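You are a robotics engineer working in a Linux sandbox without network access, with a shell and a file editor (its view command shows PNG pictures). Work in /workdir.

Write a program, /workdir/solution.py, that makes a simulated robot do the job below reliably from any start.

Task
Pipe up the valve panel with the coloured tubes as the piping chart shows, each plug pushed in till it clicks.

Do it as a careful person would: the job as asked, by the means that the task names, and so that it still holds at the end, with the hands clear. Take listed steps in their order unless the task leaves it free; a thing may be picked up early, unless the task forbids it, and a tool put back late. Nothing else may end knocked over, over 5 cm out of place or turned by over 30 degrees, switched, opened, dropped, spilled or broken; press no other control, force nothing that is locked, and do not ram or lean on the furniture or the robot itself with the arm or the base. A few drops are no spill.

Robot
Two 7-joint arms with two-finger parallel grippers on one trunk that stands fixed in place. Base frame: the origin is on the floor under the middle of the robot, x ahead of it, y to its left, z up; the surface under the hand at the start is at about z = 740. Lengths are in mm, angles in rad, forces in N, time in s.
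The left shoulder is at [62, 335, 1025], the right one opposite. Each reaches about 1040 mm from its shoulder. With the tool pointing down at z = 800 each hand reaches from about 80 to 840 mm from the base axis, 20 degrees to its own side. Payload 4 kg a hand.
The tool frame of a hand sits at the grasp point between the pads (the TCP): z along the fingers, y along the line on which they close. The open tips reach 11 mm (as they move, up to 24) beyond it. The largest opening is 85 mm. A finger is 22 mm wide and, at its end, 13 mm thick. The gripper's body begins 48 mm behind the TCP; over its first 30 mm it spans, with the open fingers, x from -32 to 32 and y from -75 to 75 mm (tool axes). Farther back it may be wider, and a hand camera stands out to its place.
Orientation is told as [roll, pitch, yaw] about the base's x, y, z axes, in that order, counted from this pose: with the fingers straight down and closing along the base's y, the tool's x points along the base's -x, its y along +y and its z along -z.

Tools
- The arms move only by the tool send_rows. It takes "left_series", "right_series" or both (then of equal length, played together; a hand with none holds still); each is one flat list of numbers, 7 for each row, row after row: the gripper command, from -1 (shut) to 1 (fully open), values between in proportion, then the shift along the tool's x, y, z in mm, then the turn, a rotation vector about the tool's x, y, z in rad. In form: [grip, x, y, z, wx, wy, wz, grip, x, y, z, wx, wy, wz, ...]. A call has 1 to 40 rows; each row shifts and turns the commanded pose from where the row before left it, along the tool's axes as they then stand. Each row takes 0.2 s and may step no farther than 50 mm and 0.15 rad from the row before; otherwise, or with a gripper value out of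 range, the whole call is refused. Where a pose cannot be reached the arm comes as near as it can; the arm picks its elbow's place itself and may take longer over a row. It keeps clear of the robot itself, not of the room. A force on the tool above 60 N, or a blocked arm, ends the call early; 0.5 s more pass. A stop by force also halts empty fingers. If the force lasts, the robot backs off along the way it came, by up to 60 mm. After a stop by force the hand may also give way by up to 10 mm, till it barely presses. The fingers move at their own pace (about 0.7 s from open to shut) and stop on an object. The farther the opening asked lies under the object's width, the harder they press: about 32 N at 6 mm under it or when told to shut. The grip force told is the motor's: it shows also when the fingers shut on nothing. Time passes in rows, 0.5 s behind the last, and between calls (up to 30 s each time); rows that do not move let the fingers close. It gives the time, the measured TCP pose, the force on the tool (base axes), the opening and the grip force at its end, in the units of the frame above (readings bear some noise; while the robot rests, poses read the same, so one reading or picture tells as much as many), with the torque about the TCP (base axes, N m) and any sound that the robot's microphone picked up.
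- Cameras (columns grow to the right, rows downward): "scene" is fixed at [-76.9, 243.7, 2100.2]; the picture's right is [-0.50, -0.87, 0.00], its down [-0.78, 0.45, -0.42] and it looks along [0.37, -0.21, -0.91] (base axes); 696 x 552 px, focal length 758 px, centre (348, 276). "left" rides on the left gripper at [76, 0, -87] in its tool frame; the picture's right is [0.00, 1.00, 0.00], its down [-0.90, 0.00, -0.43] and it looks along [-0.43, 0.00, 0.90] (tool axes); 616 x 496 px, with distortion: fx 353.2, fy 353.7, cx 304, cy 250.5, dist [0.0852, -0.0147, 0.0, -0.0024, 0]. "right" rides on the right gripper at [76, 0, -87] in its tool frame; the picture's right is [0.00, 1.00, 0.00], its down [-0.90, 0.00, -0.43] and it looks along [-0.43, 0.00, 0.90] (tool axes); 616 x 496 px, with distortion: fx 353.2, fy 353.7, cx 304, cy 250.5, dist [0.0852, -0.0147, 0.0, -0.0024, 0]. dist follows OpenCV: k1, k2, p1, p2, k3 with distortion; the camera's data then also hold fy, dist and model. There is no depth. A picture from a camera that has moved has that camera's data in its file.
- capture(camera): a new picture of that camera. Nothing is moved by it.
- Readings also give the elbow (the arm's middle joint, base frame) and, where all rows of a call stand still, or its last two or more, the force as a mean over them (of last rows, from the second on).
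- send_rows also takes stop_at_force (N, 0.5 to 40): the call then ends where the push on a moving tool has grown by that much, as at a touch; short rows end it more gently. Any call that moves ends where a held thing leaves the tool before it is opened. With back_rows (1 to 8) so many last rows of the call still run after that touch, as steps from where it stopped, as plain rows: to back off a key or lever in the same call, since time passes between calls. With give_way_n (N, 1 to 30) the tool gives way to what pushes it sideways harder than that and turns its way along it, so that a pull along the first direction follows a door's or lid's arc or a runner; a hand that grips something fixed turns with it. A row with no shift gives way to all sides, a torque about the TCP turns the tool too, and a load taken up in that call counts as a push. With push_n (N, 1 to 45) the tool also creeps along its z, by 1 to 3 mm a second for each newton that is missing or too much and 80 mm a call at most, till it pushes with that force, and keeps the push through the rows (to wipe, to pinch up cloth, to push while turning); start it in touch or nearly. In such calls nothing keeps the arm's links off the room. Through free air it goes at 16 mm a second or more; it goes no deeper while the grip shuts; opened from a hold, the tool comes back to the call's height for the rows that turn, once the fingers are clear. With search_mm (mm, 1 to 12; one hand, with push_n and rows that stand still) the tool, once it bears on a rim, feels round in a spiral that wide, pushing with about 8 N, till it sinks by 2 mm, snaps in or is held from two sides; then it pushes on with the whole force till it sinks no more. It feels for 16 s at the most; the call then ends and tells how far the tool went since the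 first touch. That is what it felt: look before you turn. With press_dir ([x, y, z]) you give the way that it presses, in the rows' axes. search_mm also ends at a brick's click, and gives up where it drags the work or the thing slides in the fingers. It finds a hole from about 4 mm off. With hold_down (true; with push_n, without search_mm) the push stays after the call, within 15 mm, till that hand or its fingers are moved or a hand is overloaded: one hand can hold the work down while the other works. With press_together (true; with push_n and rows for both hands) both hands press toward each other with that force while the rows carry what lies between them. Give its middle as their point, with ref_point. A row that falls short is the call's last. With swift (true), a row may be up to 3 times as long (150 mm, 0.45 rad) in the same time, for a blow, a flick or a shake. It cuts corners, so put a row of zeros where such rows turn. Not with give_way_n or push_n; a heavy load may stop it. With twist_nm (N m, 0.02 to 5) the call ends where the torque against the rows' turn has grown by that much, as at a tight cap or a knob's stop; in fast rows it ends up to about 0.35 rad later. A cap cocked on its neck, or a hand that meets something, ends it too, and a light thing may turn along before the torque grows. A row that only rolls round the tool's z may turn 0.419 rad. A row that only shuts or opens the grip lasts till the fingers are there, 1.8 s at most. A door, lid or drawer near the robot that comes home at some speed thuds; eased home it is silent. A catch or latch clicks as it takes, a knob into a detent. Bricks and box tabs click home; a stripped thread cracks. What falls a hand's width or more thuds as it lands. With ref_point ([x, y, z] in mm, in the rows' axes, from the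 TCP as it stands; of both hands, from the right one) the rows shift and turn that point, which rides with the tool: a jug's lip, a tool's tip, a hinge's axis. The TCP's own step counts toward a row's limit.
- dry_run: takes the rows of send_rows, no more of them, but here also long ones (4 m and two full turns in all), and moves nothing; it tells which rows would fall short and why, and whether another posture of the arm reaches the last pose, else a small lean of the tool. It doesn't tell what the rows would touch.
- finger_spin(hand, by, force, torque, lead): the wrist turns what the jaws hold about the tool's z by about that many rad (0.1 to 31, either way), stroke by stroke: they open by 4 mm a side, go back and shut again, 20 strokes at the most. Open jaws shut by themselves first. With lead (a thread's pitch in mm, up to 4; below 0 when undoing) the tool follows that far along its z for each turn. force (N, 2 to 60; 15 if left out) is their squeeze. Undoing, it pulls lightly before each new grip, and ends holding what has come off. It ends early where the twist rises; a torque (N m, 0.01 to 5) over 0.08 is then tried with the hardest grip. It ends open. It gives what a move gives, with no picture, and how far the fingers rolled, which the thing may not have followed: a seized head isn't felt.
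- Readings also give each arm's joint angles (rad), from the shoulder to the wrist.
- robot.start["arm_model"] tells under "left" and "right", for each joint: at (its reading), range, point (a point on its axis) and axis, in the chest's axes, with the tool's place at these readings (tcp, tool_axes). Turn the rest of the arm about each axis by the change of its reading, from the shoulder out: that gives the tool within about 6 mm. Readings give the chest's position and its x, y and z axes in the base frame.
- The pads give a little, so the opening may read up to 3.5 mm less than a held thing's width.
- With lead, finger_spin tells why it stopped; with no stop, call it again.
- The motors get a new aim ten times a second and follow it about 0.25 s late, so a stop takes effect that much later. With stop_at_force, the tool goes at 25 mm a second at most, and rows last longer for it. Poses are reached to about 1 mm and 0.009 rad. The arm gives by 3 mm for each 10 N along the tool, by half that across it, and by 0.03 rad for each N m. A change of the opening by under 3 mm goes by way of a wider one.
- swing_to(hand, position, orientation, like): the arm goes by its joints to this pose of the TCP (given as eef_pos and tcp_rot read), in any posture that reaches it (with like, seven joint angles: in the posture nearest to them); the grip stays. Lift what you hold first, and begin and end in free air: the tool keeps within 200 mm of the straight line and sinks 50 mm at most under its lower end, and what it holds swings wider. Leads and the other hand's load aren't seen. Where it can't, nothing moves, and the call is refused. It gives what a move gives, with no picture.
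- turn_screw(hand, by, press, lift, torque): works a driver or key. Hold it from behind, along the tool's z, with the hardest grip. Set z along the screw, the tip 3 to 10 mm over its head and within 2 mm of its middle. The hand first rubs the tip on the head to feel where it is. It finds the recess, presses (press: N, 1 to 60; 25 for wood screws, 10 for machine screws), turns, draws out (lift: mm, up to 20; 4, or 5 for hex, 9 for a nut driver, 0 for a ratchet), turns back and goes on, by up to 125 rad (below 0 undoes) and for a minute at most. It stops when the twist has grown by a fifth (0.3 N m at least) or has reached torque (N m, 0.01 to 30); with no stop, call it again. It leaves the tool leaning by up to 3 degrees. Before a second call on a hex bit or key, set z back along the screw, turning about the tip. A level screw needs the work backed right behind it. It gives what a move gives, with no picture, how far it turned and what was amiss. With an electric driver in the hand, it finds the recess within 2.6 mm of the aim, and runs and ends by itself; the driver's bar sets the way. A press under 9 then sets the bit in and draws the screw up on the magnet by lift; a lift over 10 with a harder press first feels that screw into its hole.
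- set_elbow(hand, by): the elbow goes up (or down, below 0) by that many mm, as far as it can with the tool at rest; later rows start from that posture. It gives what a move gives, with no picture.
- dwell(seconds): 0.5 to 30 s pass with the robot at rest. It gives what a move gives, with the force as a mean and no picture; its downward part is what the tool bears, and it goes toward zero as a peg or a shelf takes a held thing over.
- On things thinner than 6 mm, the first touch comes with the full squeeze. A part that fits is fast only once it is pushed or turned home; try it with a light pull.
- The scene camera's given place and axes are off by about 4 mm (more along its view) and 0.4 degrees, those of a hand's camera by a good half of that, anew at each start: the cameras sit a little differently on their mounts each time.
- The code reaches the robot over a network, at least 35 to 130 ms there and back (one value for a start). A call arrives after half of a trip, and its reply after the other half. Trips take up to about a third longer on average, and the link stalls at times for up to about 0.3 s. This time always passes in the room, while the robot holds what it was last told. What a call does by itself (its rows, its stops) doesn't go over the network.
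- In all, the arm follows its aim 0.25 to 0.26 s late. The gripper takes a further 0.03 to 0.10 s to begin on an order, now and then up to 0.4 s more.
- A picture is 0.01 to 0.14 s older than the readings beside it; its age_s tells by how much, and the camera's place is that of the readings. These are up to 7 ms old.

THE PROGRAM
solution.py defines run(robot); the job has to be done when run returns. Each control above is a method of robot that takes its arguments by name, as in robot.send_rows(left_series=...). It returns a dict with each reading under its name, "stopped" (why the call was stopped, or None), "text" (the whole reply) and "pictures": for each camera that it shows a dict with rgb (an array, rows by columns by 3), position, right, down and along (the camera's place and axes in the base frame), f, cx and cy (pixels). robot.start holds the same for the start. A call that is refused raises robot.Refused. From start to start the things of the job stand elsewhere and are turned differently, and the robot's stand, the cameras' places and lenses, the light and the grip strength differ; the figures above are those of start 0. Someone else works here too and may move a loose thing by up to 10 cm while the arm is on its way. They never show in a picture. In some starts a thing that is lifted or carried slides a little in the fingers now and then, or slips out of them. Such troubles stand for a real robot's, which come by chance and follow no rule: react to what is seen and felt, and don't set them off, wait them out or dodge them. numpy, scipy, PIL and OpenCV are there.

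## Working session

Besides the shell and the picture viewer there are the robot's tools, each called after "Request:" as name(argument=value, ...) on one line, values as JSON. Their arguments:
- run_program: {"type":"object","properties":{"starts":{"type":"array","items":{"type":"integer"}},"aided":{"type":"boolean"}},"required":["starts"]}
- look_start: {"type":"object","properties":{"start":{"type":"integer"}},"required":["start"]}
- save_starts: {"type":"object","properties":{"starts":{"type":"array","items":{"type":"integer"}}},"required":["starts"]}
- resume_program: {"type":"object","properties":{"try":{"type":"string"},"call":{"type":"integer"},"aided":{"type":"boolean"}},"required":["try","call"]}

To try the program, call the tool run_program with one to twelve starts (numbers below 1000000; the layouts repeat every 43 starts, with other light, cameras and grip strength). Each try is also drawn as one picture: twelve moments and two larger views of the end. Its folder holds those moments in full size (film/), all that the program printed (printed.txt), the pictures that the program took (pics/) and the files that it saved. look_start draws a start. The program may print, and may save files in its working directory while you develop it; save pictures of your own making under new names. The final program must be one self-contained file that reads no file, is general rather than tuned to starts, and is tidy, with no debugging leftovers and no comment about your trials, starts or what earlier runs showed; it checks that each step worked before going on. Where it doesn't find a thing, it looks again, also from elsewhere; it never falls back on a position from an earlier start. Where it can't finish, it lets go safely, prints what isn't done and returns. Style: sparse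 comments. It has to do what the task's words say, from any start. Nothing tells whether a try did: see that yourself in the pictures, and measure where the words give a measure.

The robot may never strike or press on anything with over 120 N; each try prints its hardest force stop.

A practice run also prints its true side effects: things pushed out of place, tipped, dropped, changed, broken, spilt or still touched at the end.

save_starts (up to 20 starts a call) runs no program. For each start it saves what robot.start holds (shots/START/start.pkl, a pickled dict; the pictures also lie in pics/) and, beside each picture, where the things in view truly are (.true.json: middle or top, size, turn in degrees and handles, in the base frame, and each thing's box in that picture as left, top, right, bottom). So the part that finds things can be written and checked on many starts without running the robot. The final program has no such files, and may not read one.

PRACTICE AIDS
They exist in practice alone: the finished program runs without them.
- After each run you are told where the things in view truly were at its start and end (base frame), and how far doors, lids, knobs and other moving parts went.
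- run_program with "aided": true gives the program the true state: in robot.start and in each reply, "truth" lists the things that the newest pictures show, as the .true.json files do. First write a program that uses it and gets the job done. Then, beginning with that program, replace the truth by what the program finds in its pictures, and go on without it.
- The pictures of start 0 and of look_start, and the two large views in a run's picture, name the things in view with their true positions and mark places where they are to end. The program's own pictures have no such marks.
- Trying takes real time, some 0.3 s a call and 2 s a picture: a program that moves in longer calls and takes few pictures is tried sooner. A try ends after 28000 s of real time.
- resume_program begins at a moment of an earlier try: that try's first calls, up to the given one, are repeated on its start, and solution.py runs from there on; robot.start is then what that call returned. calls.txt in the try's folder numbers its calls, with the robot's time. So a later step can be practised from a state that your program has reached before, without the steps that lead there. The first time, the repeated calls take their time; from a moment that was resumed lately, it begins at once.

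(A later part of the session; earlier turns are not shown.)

```bash
cd /workdir && cat dev/job.py | head -420
```

```text
# Tool frame: the pin's direction in a slanted grip, and where the plug's middle sits.
PIN = np.array([np.sin(SLANT), 0.0, np.cos(SLANT)])
TABLE_GRIP = np.array([1.3, 0.0, 27.2])
AIR_GRIP = np.array([4.8, 0.0, 25.4])
OPEN = 24.0
# The gripper's outline as (half width, half thickness, z), with the fingers at OPEN.
GRIPPER = ((26, 11, 24), (28, 12, -5), (45, 13, -28), (53, 15, -45), (67, 15, -70), (36, 34, -60), (40, 40, -130), (50, 50, -200))
PARK = {'left': (np.array([480.0, 330.0, 1080.0]), leaning(np.radians(-80), SLANT)),
        'right': (np.array([500.0, -420.0, 1080.0]), leaning(np.radians(-20), np.radians(25)))}
POSTURE = {'left': [-0.5, 0.4, 0, 1.8, -0.8, 1.3, -1.0], 'right': [0.3, 0.3, 0, 1.6, 0.3, 1.1, 1.9]}
CHART = [('yellow', 1), ('yellow', 0), ('blue', 3), ('blue', 2), ('red', 4), ('red', 5)]
ATTEMPTS = 8


class Setback(Exception):
    pass


def holding(middle, axes, grip):
    """The tool pose at which a plug gripped at grip (tool frame) has its middle at middle."""
    return middle - axes @ grip, axes


def raised(pose, height):
    return np.r_[pose[0][:2], max(pose[0][2], TABLE_Z + height)], pose[1]


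def finger_mask(pose, middle):
    """A test for rays that meet a finger of the hand at pose before they get to middle."""
    def hidden(eye, rays):
        origin, d = (eye - pose[0]) @ pose[1], rays @ pose[1] + 1e-9
        hit = np.zeros(len(rays), bool)
        for side in (-1, 1):
            a, b = (([-11.5, 6.5 * side, -60] - origin) / d, ([11.5, 22 * side, 24.5] - origin) / d)
            enter, leave = np.minimum(a, b).max(1), np.maximum(a, b).min(1)
            hit |= (enter < leave) & (enter < rays @ (middle - eye) + 3)
        return hit
    return hidden


class Job:
    def __init__(self, robot):
        self.robot = robot
        self.arms = Arms(robot)
        self.mount = {hand: np.zeros(6) for hand in OTHER}
        self.white = {hand: np.ones(3) for hand in OTHER}
        self.grip = {}
        self.pin = {}
        self.attempted = []
        self.piped = []

    def view(self, hand, tag=''):
        picture = cap(self.arms, hand, tag, mount=self.mount[hand], white=self.white[hand], ports=getattr(self, 'ports', None), grip=dict(self.grip))['pictures'][hand]
        return View(picture, self.mount[hand], self.white[hand])

    def spot(self, ahead, left, height):
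        """A point measured from the middle of the front row of ports, at the table."""
        middle = self.ports[0].mean(0)
        return np.r_[middle[:2], TABLE_Z + height] + ahead * heading(self.yaw) + left * heading(self.yaw + np.pi / 2)

    def facing(self, yaw, tilt=45):
        return leaning(self.yaw + np.radians(yaw), np.radians(tilt))

    def holds(self, hand):
        return hand in self.grip and 10.5 < self.arms.opening(hand) < 17

    def check_grips(self):
        for hand in self.grip:
            if not self.holds(hand):
                raise Setback(f'the {hand} hand has no plug')

    def move(self, step=36.0, **paths):
        arrived = self.arms.move(step, **paths)
        self.check_grips()
        if not arrived:
            raise Setback('a move did not get there')

    def travel(self, hand, goal, ways=(), step=36.0):
        """Go to goal by the first way that is in reach, else by the joints; either way the wrist ends unflipped."""
        arms = self.arms
        for way in [*ways, []]:
            if arms.can_reach(**{hand: way + [goal]}):
                arms.move(step, **{hand: way + [goal]})
                break
        if not arms.is_at(hand, *goal) or arms.state[hand + '_joint angles'][5] < 0:
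            log('SWING t%.0f' % arms.state['clock'], hand, arms.state[hand + '_joint angles'])  #D
            arms.move(step, **{hand: [raised(arms.pose(hand), 320)]})
            arms.swing(hand, *goal, POSTURE[hand])
        return arms.is_at(hand, *goal)

    def take(self, hand, grip):
        self.arms.set_gap(hand, 0)
        self.grip[hand], self.pin[hand] = grip, PIN
        self.check_grips()

    def let_go(self, hand, back=45):
        self.grip.pop(hand, None)
        self.arms.set_gap(hand, max(OPEN, self.arms.gap[hand]))
        p, axes = self.arms.pose(hand)
        self.arms.move(18, **{hand: [(p - back * axes[:, 2], axes)]})

    def carrying(self, hand, middle, axes):
        """The pose near axes at which the hand's plug stands upright at middle."""
        return holding(middle, aligned(axes, self.pin[hand], -UP), self.grip[hand])

    def park(self, hand):
        return self.travel(hand, PARK[hand], [[raised(self.arms.pose(hand), 290)]])

    def unfold(self):
        arms = self.arms
        arms.gap = dict.fromkeys(OTHER, OPEN)
        arms.move(**{hand: [raised(arms.pose(hand), 360)] for hand in OTHER})
        for hand in ('right', 'left'):
            p, axes = PARK[hand]
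            if not any(arms.swing(hand, p + shift, axes, POSTURE[hand]) for shift in ([0, 0, 0], [50, 0, 50], [-40, 0, 80])):
                raise Setback(f'the {hand} arm cannot get into its working posture')

    def survey(self):
        arms, views = self.arms, {hand: [] for hand in OTHER}

        def look(hand, p, axes):
            if arms.move(**{hand: [(p, axes)]}):
                arms.rest()
                views[hand].append(self.view(hand, 's'))

        rough = None
        for x, y, yaw, tilt in ((560, 50, -90, 0), (510, 0, -180, -20), (510, 130, -180, -20), (510, -130, -180, -20), (600, 0, -180, -20)):
            look('left', np.array([x, y, 1080.0]), leaning(*np.radians([yaw, tilt])))
            rough = find_panel(views['left']) if len(views['left']) > 1 else None
            if rough is not None:
                break
        if rough is None:
            raise Setback('the valve panel is not in sight')
        self.ports, self.yaw = port_grid(*rough), rough[2]
        look('left', self.spot(10, 20, 130), self.facing(-270, -35))
        look('left', self.spot(-10, 60, 170), self.facing(-180, -25))
        look('left', self.spot(30, 110, 150), self.facing(-80, 30))
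        self.park('left')
        look('right', self.spot(20, -30, 200), self.facing(-90, -15))
        look('right', self.spot(-10, -30, 130), self.facing(-170, -35))
        look('right', self.spot(20, 0, 230), self.facing(-10, 0))
        look('right', self.spot(-20, 0, 115), self.facing(-10, 35))
        self.park('right')
        panel, self.mount = fit_panel(views, rough)
        self.ports, self.yaw = port_grid(*panel), panel[2]
        self.white = {hand: white_of(views[hand], self.ports) for hand in OTHER}
        log('panel', panel, self.mount['left'] * [1, 1, 1, 57, 57, 57], self.mount['right'] * [1, 1, 1, 57, 57, 57], [len(v) for v in views.values()])  #D

    def meets_panel(self, pose, narrower=0.0):
        hull = np.array([[s * thick, t * (wide - narrower), z] for wide, thick, z in GRIPPER for s in (-1, 1) for t in (-1, 1)])
        ahead, left, height = ((pose[0] + hull @ pose[1].T - self.spot(0, 0, 0)) @ rotation(UP * self.yaw)).T
        piped = left < (2.5 - min(self.piped, default=99)) * PORT_PITCH + 45
        plate = (abs(left) < 185) & (ahead > -42) & (height < 12)
        block = (abs(left) < 174) & (ahead > -33) & (height < 49)
        return np.any(plate | block | (piped & (left > -185) & (ahead > -14) & (height < 125)))

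    def scan_table(self, sideways):
        views = []
        for left in sideways:
            if self.travel('left', (self.spot(-160, left, 350), self.facing(-180, 0)), [[raised(self.arms.pose('left'), 250)]]):
                self.arms.rest()
                views.append(self.view('left', 't'))
        if not views:
            raise Setback('the table cannot be viewed')
        x, y, _ = self.spot(0, 0, 0)
        return TableMap(views, x - 350, x + 150, y - 450, y + 450)

    def slant_pose(self, middle, yaw):
        return holding(np.r_[middle[:2], LYING_Z], leaning(yaw + np.pi, -SLANT), TABLE_GRIP)

    def slant_cost(self, table, middle, yaw):
        """How badly the fingers would land beside a lying plug."""
        if self.meets_panel(self.slant_pose(middle, yaw)):
            return np.inf
        across = np.arange(10.5, 26, 1.5)
        return (table.cover('anything', middle, yaw, np.arange(-17, -4, 1.5), across)
                + 2 * table.cover('plugs', middle, yaw, np.arange(-25, 5, 2), across))

    def tried(self, point):
        return sum(np.linalg.norm(point - p) < 15 for p in self.attempted)

    def look_closely(self, pose, point, yaw):
        """Hover short of a pose on the table and map what lies around point; None if the pose is out of reach."""
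        p, axes = pose
        above = p + 70 * UP - 45 * heading(yaw)
        path = [(above + 100 * UP, axes), (above, axes)]
        if not self.arms.can_reach(left=path + [pose]):
            return None
        self.attempted.append(point)
        self.move(left=path)
        self.arms.rest()
        return TableMap([self.view('left', 'p')], point[0] - 70, point[0] + 70, point[1] - 70, point[1] + 70)

    def descend(self, pose):
        """Bring the left hand's fingertips down until they touch the table."""
        p, axes = pose
        self.move(left=[(p + 40 * UP, axes), (p + 14 * UP, axes)])
        self.arms.nudge('left', -18 * UP, rows=6, stop_at_force=2.5)
        height = self.arms.pose('left')[0][2] - p[2]
        log('touch', height)  #D
        if height > 7:
            raise Setback('the fingers came down on something')
        self.arms.nudge('left', UP)

    def pick_plug(self, colour, middle, yaw):
        """Grip a lying plug at a slant, leaning back over its tube; False if it is out of reach."""
        self.arms.gap['left'] = OPEN
        table = self.look_closely(self.slant_pose(middle, yaw), middle, yaw)
        if table is None:
            return False
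        near = [(m, y) for m, y, _ in table.plugs(colour) if np.linalg.norm(m - middle) < 20 and abs(wrap(y - yaw)) < 0.5]
        if not near:
            raise Setback('the plug is no longer where it lay')
        middle, yaw = min(near, key=lambda plug: np.linalg.norm(plug[0] - middle))
        sight = PlugSight(table.views[0], colour, middle, heading(yaw), 5)
        middle, axis = fit_plug([sight], lambda x: (middle + [x[0], x[1], 0], heading(yaw + x[2])), np.array([2, 2, 0.05]))
        yaw = np.arctan2(axis[1], axis[0])
        log('close', middle, np.degrees(yaw), np.array(sight.match(middle, axis)), 'cost', self.slant_cost(table, middle, yaw), truly(self.arms, middle))  #D
        if self.meets_panel(self.slant_pose(middle, yaw), 3):
            raise Setback('the plug lies too near the panel')
        self.descend(self.slant_pose(middle, yaw))
        self.take('left', TABLE_GRIP)
        # Straight up at first, so that any tube lying across this one slides off.
        p, axes = self.arms.pose('left')
        self.move(14, left=[(p + 60 * UP, axes), (p + 170 * UP - 45 * axis, axes)])
        return True

    def pinches(self, table, colour):
        """Places to pinch a lying tube, best first, each as (point, yaw toward the near plug, tool pose)."""
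        plugs = table.plugs(colour)
        options = []
        for point, yaw in table.strands(colour):
            behind = [(np.linalg.norm(m - point), pin) for m, pin, _ in plugs if (m - point) @ heading(pin) > 0.9 * np.linalg.norm(m - point)]
            distance, toward = min(behind, default=(130, np.copysign(np.pi / 2, point[1])))
            yaw += np.pi * (np.cos(yaw - toward) < 0)
            cost = (table.cover('anything', point, yaw, np.arange(-16, 10, 2), np.arange(5, 22, 1.5))
                    + abs(min(distance, 130) - 40) / 1500 + 0.03 * self.tried(point))
            for tilt, roll in ((0.5, 0), (0.25, 0), (0.25, 0.2), (0.1, 0.35)):
                axes = rotation(heading(yaw) * -roll * np.sign(np.sin(yaw - self.yaw))) @ leaning(yaw + np.pi, -tilt)
                pose = holding(np.r_[point[:2], TABLE_Z + 0.5 + 7 * roll], axes, [-11, 0, 23.5])
                if not self.meets_panel(pose, 5):
                    options.append((cost + roll / 10, point, yaw, pose))
                    break
        return [option[1:] for option in sorted(options, key=lambda option: option[0])]

    def clear_shift(self, table, point, yaw):
        """The shift that takes the plug ahead of point to a free place."""
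        def cost(shift):
            middle = point + 40 * heading(yaw) + shift
            ahead, left, _ = (middle - self.spot(0, 0, 0)) @ rotation(UP * self.yaw)
            return (min(self.slant_cost(table, middle + 12 * heading(self.yaw), yaw), 1) + min(self.slant_cost(table, middle, yaw), 1)
                    + table.cover('anything', middle, yaw, np.arange(-45, 26, 3), np.arange(0, 30, 2))
                    + np.linalg.norm(shift) / 2000 + (max(0, -230 - ahead) + max(0, abs(left) - 220)) / 200)

        return min((a * heading(yaw) + b * heading(yaw + np.pi / 2) for a in range(-20, 81, 20) for b in range(-120, 121, 10)), key=cost)

    def drag_clear(self, colour, table, point, yaw, pose):
        """Pinch a tube behind a hemmed-in plug and set that end down in the open; False if it is out of reach."""
        arms = self.arms
        arms.gap['left'] = 14
        close = self.look_closely(pose, point, yaw)
        if close is None:
            return False
        near = [option for option in self.pinches(close, colour) if np.linalg.norm(option[0] - point) < 12 and np.cos(option[1] - yaw) > 0.85]
        if not near:
            raise Setback('the tube is no longer where it lay')
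        point, yaw, pose = near[0]
        shift = self.clear_shift(table, point, yaw)
        self.descend(pose)
        arms.set_gap('left', 0)
        log('pinch', point, arms.opening('left'), 'shift', shift)  #D
        p, axes = arms.pose('left')
        arms.move(12, left=[(p + 25 * UP + 0.1 * shift, axes), (p + 25 * UP + shift, axes), (p + 4 * UP + shift, axes)])
        arms.set_gap('left', 14)
        p, axes = arms.pose('left')
        self.move(25, left=[(p + 50 * UP, axes), (p + 170 * UP - 45 * heading(yaw), axes)])
        return True

    def make_room(self, colour, table):
        options = self.pinches(table, colour)
        while options:
            if self.drag_clear(colour, table, *options[0]):
                return True
            options = [option for option in options if np.linalg.norm(option[0] - options[0][0]) > 20]
        return False

    def pick(self, colour):
        """Lift a tube of this colour by one of its plugs with the left hand."""
        sideways = [0]
        for limit in (0.05, 0.12, 0.15, 0.2, 0.4):
            table = self.scan_table(sideways)
            plugs = [(self.slant_cost(table, m, yaw) + 0.03 * self.tried(m), m, yaw) for m, yaw, _ in table.plugs(colour)]
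            plugs.sort(key=lambda plug: plug[0] + 0.03 * table.burden(colour, *plug[1:]) - 0.005 * np.sin(plug[2]))
            log('plugs', *[[round(float(c), 2), round(float(table.burden(colour, m, yaw)), 1), *np.r_[m[:2], np.degrees(yaw)].round().astype(int).tolist()] for c, m, yaw in plugs])  #D
            if any(self.pick_plug(colour, m, yaw) for cost, m, yaw in plugs if cost < limit):
                return
            if len(sideways) > 1 and limit < 0.4:
                self.make_room(colour, table)
            sideways = [130, -130]
        raise Setback(f'no {colour} tube can be picked up')

    def find_hanging(self, colour, around, span):
        """The middle and axis of the plug that hangs near around, or None."""
        views = [self.view(hand, 'h') for hand in OTHER]
        volume = around + np.mgrid[-span[0]:span[0]:3, -span[0]:span[0]:3, -span[1]:span[1]:3].reshape(3, -1).T
        volume = volume[(volume[:, 2] > TABLE_Z + 30) & ((volume - self.spot(0, 0, 0)) @ heading(self.yaw) < -25)]
        score = 1
        for view in views:
            size = 4 * view.focal[0] / np.linalg.norm(around - view.eye)
            score = score * view.sample(ndimage.gaussian_filter(view.likeness(colour), size), volume)
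        blob = volume[score.argmax()]
        sights = [PlugSight(view, colour, blob - 3.5 * UP, -UP, 16) for view in views]
        guesses = [-UP] + [unit(0.7 * heading(angle) - UP) for angle in np.arange(8) * np.pi / 4]
        lean = min(guesses, key=lambda a: sum(np.sum(sight.misfit(blob + 3.5 * a, a, 1.5) ** 2) for sight in sights))
        middle, axis = fit_plug(sights, lambda x: (blob + 3.5 * lean + x[:3], unit(lean + [x[3], x[4], 0])), np.array([5, 5, 5, 0.2, 0.2]))
        body, pin = np.array([sight.match(middle, axis) for sight in sights]).T
        log('hanging', middle, 'tilt', round(np.degrees(np.arccos(-axis[2]))), body, pin, truly(self.arms, middle))  #D
        unblocked = all(sight.paint.sum() < 0.5 * len(sight.paint) for sight in sights)
        return (middle, axis) if unblocked and body.min() > 0.55 and (pin.max() > 0.3 or body.min() > 0.7) else None

    def settled_plug(self, colour, around, span):
        last, misses = None, 0
        for _ in range(14):
            self.arms.rest(0.5 if last is None else 1.1)
            self.check_grips()
            plug = self.find_hanging(colour, around, span)
            misses += plug is None
            if misses > 3:
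                break
            if plug and last and np.linalg.norm(plug[0] - last[0]) < 2:
                return (plug[0] + last[0]) / 2, unit(plug[1] + last[1])
            last = plug
        raise Setback('no plug hangs still under the hand')

    def hand_over(self, colour, giver, attempt):
        """The giver lets the tube's free end hang, and the other hand takes that plug in the air."""
        arms, taker = self.arms, OTHER[giver]
        yaw = {'left': -80 - 10 * (attempt % 2), 'right': (0, -15, 10)[attempt % 3]}
        place = np.maximum(self.spot(-110, 60, 105), [410, 50, 0]) + [0, 25 * (attempt % 2), 0]
        ahead = {hand: heading(self.yaw + np.radians(yaw[hand])) for hand in OTHER}
        tilt, overhang = (33, 50) if giver == 'left' else (20, 35)
        over = holding(place + 195 * UP - overhang * ahead[giver], self.facing(yaw[giver], tilt), self.grip[giver])
        p, axes = arms.pose(giver)
        top = raised((self.spot(-150, 0.4 * (p - self.spot(0, 0, 0))[1], 0), axes), 330)[0]
        turn = max(lean_of(axes, giver)[0], -np.pi)
        if not self.travel(giver, over, [[(top, leaning(turn, lean))] for lean in (0, -0.3, 0.3) if p[2] < TABLE_Z + 280], 22):
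            raise Setback('the tube cannot be held out')
        self.check_grips()
        axes = self.facing(yaw[taker])
        arms.gap[taker] = 44
        self.move(**{taker: [holding(place - 90 * ahead[taker] + 30 * UP - 15 * axes[:, 1], axes, AIR_GRIP)]})
        arms.rest(1)
        middle, axis = self.find_hanging(colour, place, (70, 70)) or self.settled_plug(colour, place, (100, 100))
        if np.linalg.norm(middle - place) > 35:
            self.move(8, **{giver: [(over[0] + place - middle, over[1])]})
            middle, axis = self.settled_plug(colour, place, (50, 50))
        self.move(**{taker: [holding(middle - 50 * ahead[taker] + 15 * UP, axes, AIR_GRIP)]})
        middle, axis = self.settled_plug(colour, middle, (40, 20))
        for share in (1, 0.6, 0.3) if axis[2] > -np.cos(0.12) else ():
            tilted = aligned(axes, PIN, unit(share * axis - (1 - share) * UP))
            if arms.can_reach(**{taker: self.grasp_path(middle, tilted)}):
                axes = tilted
                break
        self.move(15, **{taker: self.grasp_path(middle, axes)})
        self.take(taker, AIR_GRIP)

    def grasp_path(self, middle, axes):
        across = axes @ [np.cos(SLANT), 0, -np.sin(SLANT)]
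        return [holding(middle + distance * across, axes, AIR_GRIP) for distance in (40, 0)]

    def lay_down(self, hand):
        """Lay the hand's tube on the table in front of the panel."""
        side = 1 if hand == 'left' else -1
        axes = self.facing(-90 * side if hand == 'left' else -60, 10)
        start, end = (np.maximum(self.spot(-130, left * side, height), [400, -400, 0]) for left, height in ((-60, 270), (130, 60)))
        if self.travel(hand, (start, axes), step=20):
            self.arms.move(20, **{hand: [(end, axes)]})
        self.let_go(hand)
        self.park(hand)

    def port_yaw(self, hand, port):
        if hand == 'left':
            return -80
        return np.clip(np.degrees(np.arctan2(port[1] + 335, port[0] - 62)) - 45, -20, 0)

    def watch_pose(self, hand, port):
        """Where a hand's camera sees the other hand's pin over this port from the side."""
        yaw, side = (-75, -25) if hand == 'left' else (self.port_yaw(hand, port), 40)
        axes = self.facing(yaw)
        return holding(port + 105 * UP - 138 * heading(self.yaw + np.radians(yaw)) + side * axes[:, 1], axes, AIR_GRIP)

    def centred(self, view, port):
        """Shift the view so that the port's ring, or failing that its neighbours, appear where they should."""
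        for ports in ([port], self.ports.reshape(12, 3)[np.linalg.norm(self.ports.reshape(12, 3) - port, axis=1) < 120]):
            shifts = [ring - p for p in ports for ring in [find_ring(view, p)] if ring is not None]
            if shifts:
                self.shifts.append(np.median(shifts, 0)[:2].round(1).tolist() + [len(ports)])  #D
                view.eye = view.eye - np.median(shifts, 0)
                break
        return view

    def gauge(self, hand, colour, port, before):
        """Measure the plug in the hand against the port's ring with both cameras."""
        self.arms.rest()
        self.check_grips()
        p, axes = self.arms.pose(hand)
        grip, pin = self.grip[hand], self.pin[hand]
        self.shifts = []  #D
        views = [self.centred(self.view(camera, 'g'), port) for camera in (hand, OTHER[hand])]
        middle, axis = p + axes @ grip, axes @ pin
        sights = [PlugSight(view, colour, middle, axis, 10, finger_mask((p, axes), middle), background)
                  for view, background in zip(views, (None, before))]

        def place(x):
            return middle + x[:3], axes @ rotation([0, x[3], 0]) @ pin

        found, lean = fit_plug(sights, place, np.array([1.5, 1.5, 1.5, 0.03]))
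        free = np.arctan2(*(lean @ axes)[::2]) - SLANT  #D
```

```bash
cd /workdir && sed -n 420,580p dev/job.py; cat dev/plugs.py dev/panel.py
```

```text
        free = np.arctan2(*(lean @ axes)[::2]) - SLANT  #D
        if lean @ axis > np.cos(0.07):
            found, lean = fit_plug(sights, lambda x: place(np.r_[x, 0]), np.full(3, 1.5))
        self.grip[hand], self.pin[hand] = (found - p) @ axes, lean @ axes
        log('gauge tip', found + PIN_TIP * lean - port, 'grip', self.grip[hand], 'turn', round(np.degrees(free)), self.shifts, np.array([s.match(found, lean) for s in sights]).ravel(), truly(self.arms, found))  #D
        return np.linalg.norm((found + PIN_TIP * lean - port)[:2]) + 25 * np.linalg.norm(axis - lean)

    def depth(self, hand, port):
        p, axes = self.arms.pose(hand)
        return port[2] + PIN_TIP - (p + axes @ self.grip[hand])[2]

    def press(self, hand, port):
        """Push down step by step, yielding sideways, until the plug clicks or will go no farther."""
        arms = self.arms
        heard = len(arms.sounds)
        clicked = False
        for _ in range(16):
            force = arms.force(hand)
            log('   tip', [0, 0, -round(float(self.depth(hand, port)), 1)])  #D
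            if clicked or force[2] > 19 or (force[2] > 9 and self.depth(hand, port) < 4):
                break
            arms.nudge(hand, np.r_[0.5 * force[:2], -2.5], rest=3)
            self.check_grips()
            clicked = any('snap' in sound for sound in arms.sounds[heard:])
        if clicked:
            arms.nudge(hand, np.r_[0.5 * force[:2], -2.0], rest=3)
        log('INSERT', hand, arms.sounds[heard:])  #D
        arms.nudge(hand, 0.7 * arms.force(hand), rest=2)
        return clicked

    def insert(self, hand, colour, port, before):
        arms = self.arms
        axes = self.facing(self.port_yaw(hand, port))
        ahead = heading(lean_of(axes, hand)[0])
        for probe in (0, 0, 3, -3, 6, -6):
            self.move(20, **{hand: [self.carrying(hand, port + (PIN_TIP + 13) * UP, axes)]})
            for _ in range(3):
                error = self.gauge(hand, colour, port, before)
                self.move(**{hand: [self.carrying(hand, port + (PIN_TIP + 9) * UP, axes)]})
                if error < 2:
                    break
            arms.nudge(hand, probe * ahead - 9 * UP, rows=3, rest=3)
            for regrip in range(3):
                if self.press(hand, port):
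                    return self.let_go(hand)
                if regrip == 2 or self.depth(hand, port) < 5 or self.gauge(hand, colour, port, before) > 4 or self.depth(hand, port) < 6:
                    break
                # The fingertips have met the block before the click: grip higher.
                arms.set_gap(hand, 22)
                arms.nudge(hand, 4 * UP, rest=1)
                self.take(hand, self.grip[hand] + 4 * PIN)
            arms.nudge(hand, 25 * UP, rows=5)
            self.check_grips()
        self.fumbled = hand
        raise Setback('the plug does not click in')

    def bring(self, front, rear):
        """With a plug in each hand, bring the left one over the rear port and the right one to watch."""
        left, right = self.facing(-80), self.facing(self.port_yaw('right', front))
        p, axes = self.arms.pose('right')
        high = np.r_[(p + axes @ self.grip['right'])[:2], TABLE_Z + 230]
        watch = self.watch_pose('right', rear)
        self.move(25, left=[self.carrying('left', high + rear - front, left)],
                  right=[self.carrying('right', high - 25 * heading(self.yaw), right)])
        self.move(25, left=[self.carrying('left', rear + 184 * UP, left)], right=[raised(watch, 250)])
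        self.move(25, left=[self.carrying('left', rear + 80 * UP, left)], right=[watch])

    def unplug(self, port):
        pose = holding(port + 7.5 * UP, self.facing(-80), TABLE_GRIP)
        outside = pose[0] - 50 * pose[1][:, 2], pose[1]
        self.arms.gap['left'] = 30
        self.move(left=[raised(outside, 290), outside])
        self.move(12, left=[pose])
        self.seated = False
        self.take('left', TABLE_GRIP)
        self.arms.nudge('left', 30 * UP, rows=8)
        self.move(20, left=[raised(self.arms.pose('left'), 330)])

    def regroup(self, front, give_up):
        """After a setback: free the hands that have no good hold and get everything up into clear air."""
        arms = self.arms
        if self.seated and self.holds('right') and (self.fumbled or give_up):
            arms.move(20, right=[raised(arms.pose('right'), 125)])
            arms.move(20, right=[self.carrying('right', front - 70 * heading(self.yaw) - 10 * UP, arms.pose('right')[1])])
            self.let_go('right')
        if all(map(self.holds, OTHER)):
            arms.move(25, **{hand: [raised(arms.pose(hand), 300)] for hand in OTHER})
            self.let_go(self.fumbled or 'right', 70)
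        self.fumbled = None
        empty = [hand for hand in OTHER if not self.holds(hand)]
        for hand in empty:
            self.let_go(hand)
        for hand in empty:
            self.park(hand)
        for hand in filter(self.holds, OTHER):
            arms.move(20, **{hand: [raised(arms.pose(hand), 130 if self.seated else 320)]})
            if give_up:
                self.lay_down(hand)

    def plug_rear(self, colour, front, rear, attempt):
        if not self.grip:
            self.pick(colour)
        if 'right' not in self.grip:
            self.hand_over(colour, 'left', attempt)
        if 'left' not in self.grip:
            self.hand_over(colour, 'right', attempt)
        self.bring(front, rear)
        self.arms.rest()
        self.insert('left', colour, rear, self.view('right', 'b'))
        self.seated = True
        p, axes = self.arms.pose('left')
        self.move(25, left=[(p - 60 * axes[:, 2], axes)])

    def plug_front(self, colour, front):
        self.move(25, right=[self.carrying('right', front + 90 * UP, self.facing(self.port_yaw('right', front)))])
        self.move(25, left=[self.watch_pose('left', front)])
        self.arms.rest()
        self.insert('right', colour, front, self.view('left', 'b'))
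        p, axes = self.arms.pose('right')
        self.arms.move(right=[(p - 70 * axes[:, 2], axes)])
        self.view('right', 'd')  #D
        self.park('right')

    def connect(self, colour, front, rear):
        self.seated, self.fumbled, self.attempted = False, None, []
        for attempt in range(ATTEMPTS):
            try:
                if self.seated and 'right' not in self.grip:
                    self.unplug(rear)
                if not self.seated:
                    self.plug_rear(colour, front, rear, attempt)
                self.plug_front(colour, front)
                return True
            except Setback as setback:
                log('SETBACK t%.0f' % self.arms.state['clock'], setback, [self.arms.opening(h) for h in OTHER])  #D
                cap(self.arms, 'scene', 'x')  #D
                self.regroup(front, attempt % 4 == 3)
        return False


def run(robot):
    job = Job(robot)
    job.unfold()
    job.survey()
    for column in sorted(range(6), key=lambda k: -CHART[k][1]):
        colour, rear = CHART[column]
        log('=== TUBE', column + 1, colour, 't%.0f' % job.arms.state['clock'])  #D
        if not job.connect(colour, job.ports[0, column], job.ports[1, rear]):
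            print('FAILED', column + 1)
            break
        job.piped.append(column)
    job.park('left')
    job.arms.move(right=[(job.spot(-90, 0, 220), job.facing(0, 20))])  #D
    job.view('right', 'e')  #D


# A plug along its axis, from its middle toward the pin's tip.
BODY_BACK, BODY_FRONT, PIN_TIP = -14.5, 7.5, 20.5
BODY_RADIUS, PIN_RADIUS, COLLAR_RADIUS = 7.1, 3.0, 4.2
LYING_Z = TABLE_Z + 6.5
COLOURS = ('red', 'blue', 'yellow')


class TableMap:
    """The tubes' colours as they lie on the table, merged from some views."""

    def __init__(self, views, x0, x1, y0, y1):
        self.views, self.grid = views, plane(x0, x1, y0, y1, LYING_Z)
        rating = []
        for view in views:
            sight = np.ones(view.rgb.shape[:2], np.float32)
            sight[FINGER_ROW:] = 0.01
            down = (view.eye[2] - LYING_Z) / np.linalg.norm(self.grid - view.eye, axis=2)
            rating.append(view.sample(cv2.erode(sight, np.ones((9, 9)), borderValue=0), self.grid) * down)
        choice = np.argmax(rating, 0)
        self.layers = {c: np.choose(choice, [v.sample(v.likeness(c), self.grid) for v in views]) for c in COLOURS + ('brass',)}
        self.layers['anything'] = np.max(list(self.layers.values()), 0)
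        disc = cv2.getStructuringElement(cv2.MORPH_ELLIPSE, (11, 11))
        self.layers['plugs'] = cv2.morphologyEx(self.layers['anything'], cv2.MORPH_OPEN, disc)

    def at(self, layer, middle, yaw, along, across):
        """Values on a patch laid out from plugs' middles, along and across their axes."""
        s, w = (v.ravel() for v in np.meshgrid(along, across))
        c, n = np.cos(yaw)[..., None], np.sin(yaw)[..., None]
        x = (middle[..., 0] - self.grid[0, 0, 0])[..., None] + s * c - w * n
        y = (middle[..., 1] - self.grid[0, 0, 1])[..., None] + s * n + w * c
        return ndimage.map_coordinates(layer, [x, y], order=1)

    def plugs(self, colour):
        """(middle, yaw of the pin, score) of each lying plug of this colour."""
        paint, brass = self.layers[colour], self.layers['brass']
        thick = ndimage.gaussian_filter(paint, 4)
        peaks = (thick == ndimage.maximum_filter(thick, 7)) & (thick > 0.6)
        yaw = np.radians(np.arange(0, 360, 4.0))[:, None]
        found = []
        for peak in self.grid[peaks][np.argsort(-thick[peaks])][:40]:
            near = peak + plane(-4, 5, -4, 5, 0, 1.0).reshape(-1, 3)
            middle = near + 3.5 * np.stack([np.cos(yaw), np.sin(yaw), 0 * yaw], -1)

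            def mean(layer, along, across):
                return self.at(layer, middle, yaw, along, across).mean(-1)

            body = mean(paint, np.linspace(-13, 6, 6), [-5.5, -2, 2, 5.5])
            score = (body - 0.4 * mean(paint, np.linspace(-13, 6, 4), [-9.5, 9.5])
                     - 0.4 * mean(paint, [-17, 10.5], [-6.5, 6.5]) - 0.3 * mean(paint, [-18.5, -17], [-1, 1])
                     + 0.4 * mean(brass, [10, 13, 16, 18], [-1, 1]) + 0.3 * mean(paint, [-23, -26, -29, -32], [0])
                     - 0.15 * mean(paint, [25, 29, 33], [0]))
            i, j = np.unravel_index(score.argmax(), score.shape)
            if score[i, j] > 0.85 and body[i, j] > 0.7:
                found.append((middle[i, j], yaw[i, 0], score[i, j]))
        found.sort(key=lambda plug: -plug[2])
        return [a for i, a in enumerate(found) if all(np.linalg.norm(a[0] - b[0]) > 12 for b in found[:i])]

    def strands(self, colour):
        """(point, yaw) along the lying tubes of this colour."""
        paint = self.layers[colour]
        points = self.grid[::2, ::2][paint[::2, ::2] > 0.6]
        if not len(points):
            return []
        yaw = np.radians(np.arange(0, 180, 7.5))[:, None]
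        along = np.arange(-18, 19, 4)
        score = self.at(paint, points, yaw, along, [0]).mean(-1) - self.at(paint, points, yaw, along, [-5, 5]).mean(-1)
        return [(p, yaw[i, 0]) for p, i, best in zip(points, score.argmax(0), score.max(0)) if best > 0.6]

    def burden(self, colour, middle, yaw):
        """How much other tubes touch or cross the tube behind this plug, counting more near the plug."""
        point, course, total = middle - 20 * heading(yaw), yaw + np.pi, 0
        turns = np.linspace(-0.45, 0.45, 13)
        for weight in np.linspace(1, 0.1, 22):
            fit = self.at(self.layers[colour], point, course + turns, np.arange(3, 22, 2), [0]).mean(-1) - 0.3 * abs(turns)
            course += turns[fit.argmax()]
            point = point + 8 * heading(course)
            total += weight * self.cover('anything', point, course, [-2, 2], np.array([5.5, 7.5]))
        return total

    def cover(self, layer, middle, yaw, along, across):
        """How much of two patches, one on each side of a line, is covered."""
        return self.at(self.layers[layer], middle, np.array(yaw), along, np.r_[-across, across]).mean()


class PlugSight:
    """The pixels of one view around a plug, to be matched with its outline."""

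    def __init__(self, view, colour, middle, axis, margin, hidden=None, before=None):
        ends = view.project(middle + np.outer([BODY_BACK, PIN_TIP], axis))
        self.pixel = np.linalg.norm(middle - view.eye) / view.focal[0]
        reach = (BODY_RADIUS + margin) / self.pixel
        low = np.maximum(ends.min(0) - reach, 0).astype(int)
        high = np.minimum(ends.max(0) + reach, view.rgb.shape[1::-1]).astype(int)
        stride = 2 if self.pixel < 0.4 else 1
        pixels = np.mgrid[low[0]:max(high[0], low[0]):stride, low[1]:max(high[1], low[1]):stride].reshape(2, -1).T
        self.eye, self.rays = view.eye, view.rays(pixels) if len(pixels) else np.zeros((0, 3))
        keep = np.ones(len(pixels), bool) if hidden is None else ~hidden(self.eye, self.rays)
        if before is not None:
            clutter = cv2.dilate(np.maximum(before.likeness(colour), before.likeness('brass')), np.ones((3, 3)))
            keep &= clutter[pixels[:, 1], pixels[:, 0]] < 0.3
        self.rays, (u, v) = self.rays[keep], pixels[keep].T
        self.alike = 0.5 * (colour == 'yellow')
        self.paint = view.likeness(colour)[v, u]
        self.brass = cv2.morphologyEx(view.likeness('brass'), cv2.MORPH_CLOSE, np.ones((3, 3)))[v, u]

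    def outline(self, middle, axis, blur):
        """Per pixel, how much of the coloured body and of the pin shows."""
        normal = np.cross(self.rays, axis)
        cos = np.maximum(np.linalg.norm(normal, axis=1), 0.05)
        sin, offset = self.rays @ axis, self.eye - middle
        across = abs(normal @ offset) / cos
        along = (offset @ axis - sin * (self.rays @ offset)) / cos ** 2

        def cylinder(radius, start, end):
            cap = np.sqrt(np.maximum(radius ** 2 - across ** 2, 0)) * abs(sin)
            return np.minimum(radius - across, np.minimum(along - start, end - along) * cos + cap)

        tip = PIN_RADIUS - np.hypot(across, (along - np.clip(along, BODY_FRONT, PIN_TIP - PIN_RADIUS)) * cos)
        body, collar, pin = (0.5 + 0.5 * np.tanh(d / max(blur, self.pixel)) for d in (
            cylinder(BODY_RADIUS, BODY_BACK, BODY_FRONT), cylinder(COLLAR_RADIUS, -PIN_TIP, BODY_BACK), tip))
        return (body * (1 - collar), pin * (1 - body)) if offset @ axis < 0 else (body * (1 - pin), pin)

    def misfit(self, middle, axis, blur):
        body, pin = self.outline(middle, axis, blur)
        return np.r_[self.paint - body - self.alike * pin, self.brass - pin - (self.alike > 0) * body]

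    def match(self, middle, axis):
        """Shares of the body's and the pin's outline that show the right colour."""
        body, pin = self.outline(middle, axis, 0)
        return [seen @ share / (share.sum() + 5) for seen, share in ((self.paint, body), (self.brass, pin))]


def fit_plug(sights, place, spread):
    """Fit place(x) -> (middle, axis) to the sights; spread is how far each x is expected to stray from 0."""
    x = np.zeros(len(spread))
    for blur in (2.5, 1.2, 0.5):
        x = optimize.least_squares(lambda x: np.concatenate([s.misfit(*place(x), blur) for s in sights] + [x / spread]),
                                   x, x_scale=spread, max_nfev=25, ftol=1e-4).x
    return place(x)


TABLE_Z = 740.0
PANEL_HEIGHT, PORT_PITCH, ROW_GAP = 46.0, 56.0, 92.0


def port_grid(x, y, yaw):
    """Ports as [row, column]: front row first, columns from the robot's left."""
    back, right = heading(yaw), heading(yaw - np.pi / 2)
    return (np.array([x, y, TABLE_Z + PANEL_HEIGHT]) + (np.arange(2) - 0.5)[:, None, None] * ROW_GAP * back
            + (np.arange(6) - 2.5)[:, None] * PORT_PITCH * right)


def ring_response(view, grid, step):
    """How much each point of a level grid looks like the middle of a port's blue ring."""
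    k = np.arange(-int(12 / step), int(12 / step) + 1) * step
    r = np.hypot(*np.meshgrid(k, k))
    ring, inner, outer = (np.clip((half - abs(r - mid)) / step + 0.5, 0, 1) for mid, half in ((7, 1.3), (0, 4.5), (10.8, 1.2)))
    blue = view.sample(view.blueness(), grid).astype(np.float32)
    ring, inner, outer = (cv2.filter2D(blue, -1, (m / m.sum()).astype(np.float32)) for m in (ring, inner, outer))
    return ring - np.maximum(outer, (inner + outer) / 2)


def find_panel(views):
    grid = plane(350, 850, -450, 450, TABLE_Z + PANEL_HEIGHT)
    response = np.max([ndimage.maximum_filter(ring_response(v, grid, 1.0), 5) for v in views], 0)
    smooth = ndimage.gaussian_filter(response, 2)
    peaks = grid[(smooth == ndimage.maximum_filter(smooth, 15)) & (response > 0.03)]
    best, found = 0, None
    for yaw in np.radians(np.arange(-40, 40.1, 0.5)):
        layout = port_grid(0, 0, yaw).reshape(12, 3)[:, :2]
        middles = (peaks[:, None, :2] - layout).reshape(-1, 2)
        cells = middles[:, None] + layout - grid[0, 0, :2]
        score = ndimage.map_coordinates(np.minimum(smooth, 0.08), [cells[..., 0], cells[..., 1]], order=1).sum(1)
        if len(score) and score.max() > best:
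            best, found = score.max(), np.r_[middles[score.argmax()], yaw]
    if found is None:
        return None
    seen = [any(find_ring(view, port, 12) is not None for view in views) for port in port_grid(*found).reshape(12, 3)]
    return found if sum(seen) >= 11 else None


def find_ring(view, port, reach=7.0):
    """Where the ring near a port appears, as a point at the port's height; None if it is not seen."""
    step, half = 0.5, reach + 13
    grid = plane(port[0] - half, port[0] + half, port[1] - half, port[1] + half, port[2], step)
    response = ring_response(view, grid, step)
    response[np.linalg.norm(grid - port, axis=2) > reach] = 0
    weight = np.maximum(0, response - 0.8 * response.max())
    seen = (grid * weight[..., None]).sum((0, 1)) / max(weight.sum(), 1e-9)
    return seen if response.max() > 0.035 and np.linalg.norm(seen - port) < reach - 1 else None


def fit_panel(views, rough):
    """Fit the port grid and both cameras' mounts to the rings seen; views maps hand to pictures."""
    ports = port_grid(*rough).reshape(12, 3)
    sightings = []
    for k, hand in enumerate(views):
        for view in views[hand]:
            rings = {i: find_ring(view, port, 12) for i, port in enumerate(ports)}
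            rings = {i: view.project(ring) for i, ring in rings.items() if ring is not None}
            if rings:
                sightings.append((k, view, list(rings), np.array(list(rings.values()))))
    mount_error, reading_error = np.repeat([2.0, 0.004], 3), np.repeat([0.7, 0.002], 3)
    spread = np.r_[50, 50, 1, np.tile(mount_error, 2), np.tile(reading_error, len(sightings))]

    def misfit(x):
        grid, errors, offsets = port_grid(*(rough + x[:3])).reshape(12, 3), [x / spread], x[3:].reshape(-1, 6)
        for i, (k, view, which, pixels) in enumerate(sightings):
            view.remount(offsets[k] + offsets[2 + i])
            errors.append(np.arcsinh((view.project(grid[which]) - pixels) / 0.5).ravel())
        return np.concatenate(errors)

    x = optimize.least_squares(misfit, np.zeros(len(spread)), x_scale=spread).x
    return rough + x[:3], dict(zip(views, x[3:15].reshape(2, 6)))


def white_of(views, ports):
    """A camera's colour cast, from the grey front block between the ports."""
    between = (ports[0, 1:] + ports[0, :-1]) / 2
    greys = np.vstack([np.stack([v.sample(v.rgb[..., k], between) for k in range(3)], -1) for v in views])
    grey = np.median(greys[greys.sum(1) > 0.6 * greys.sum(1).max()], 0)
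    return grey / grey.mean()
```

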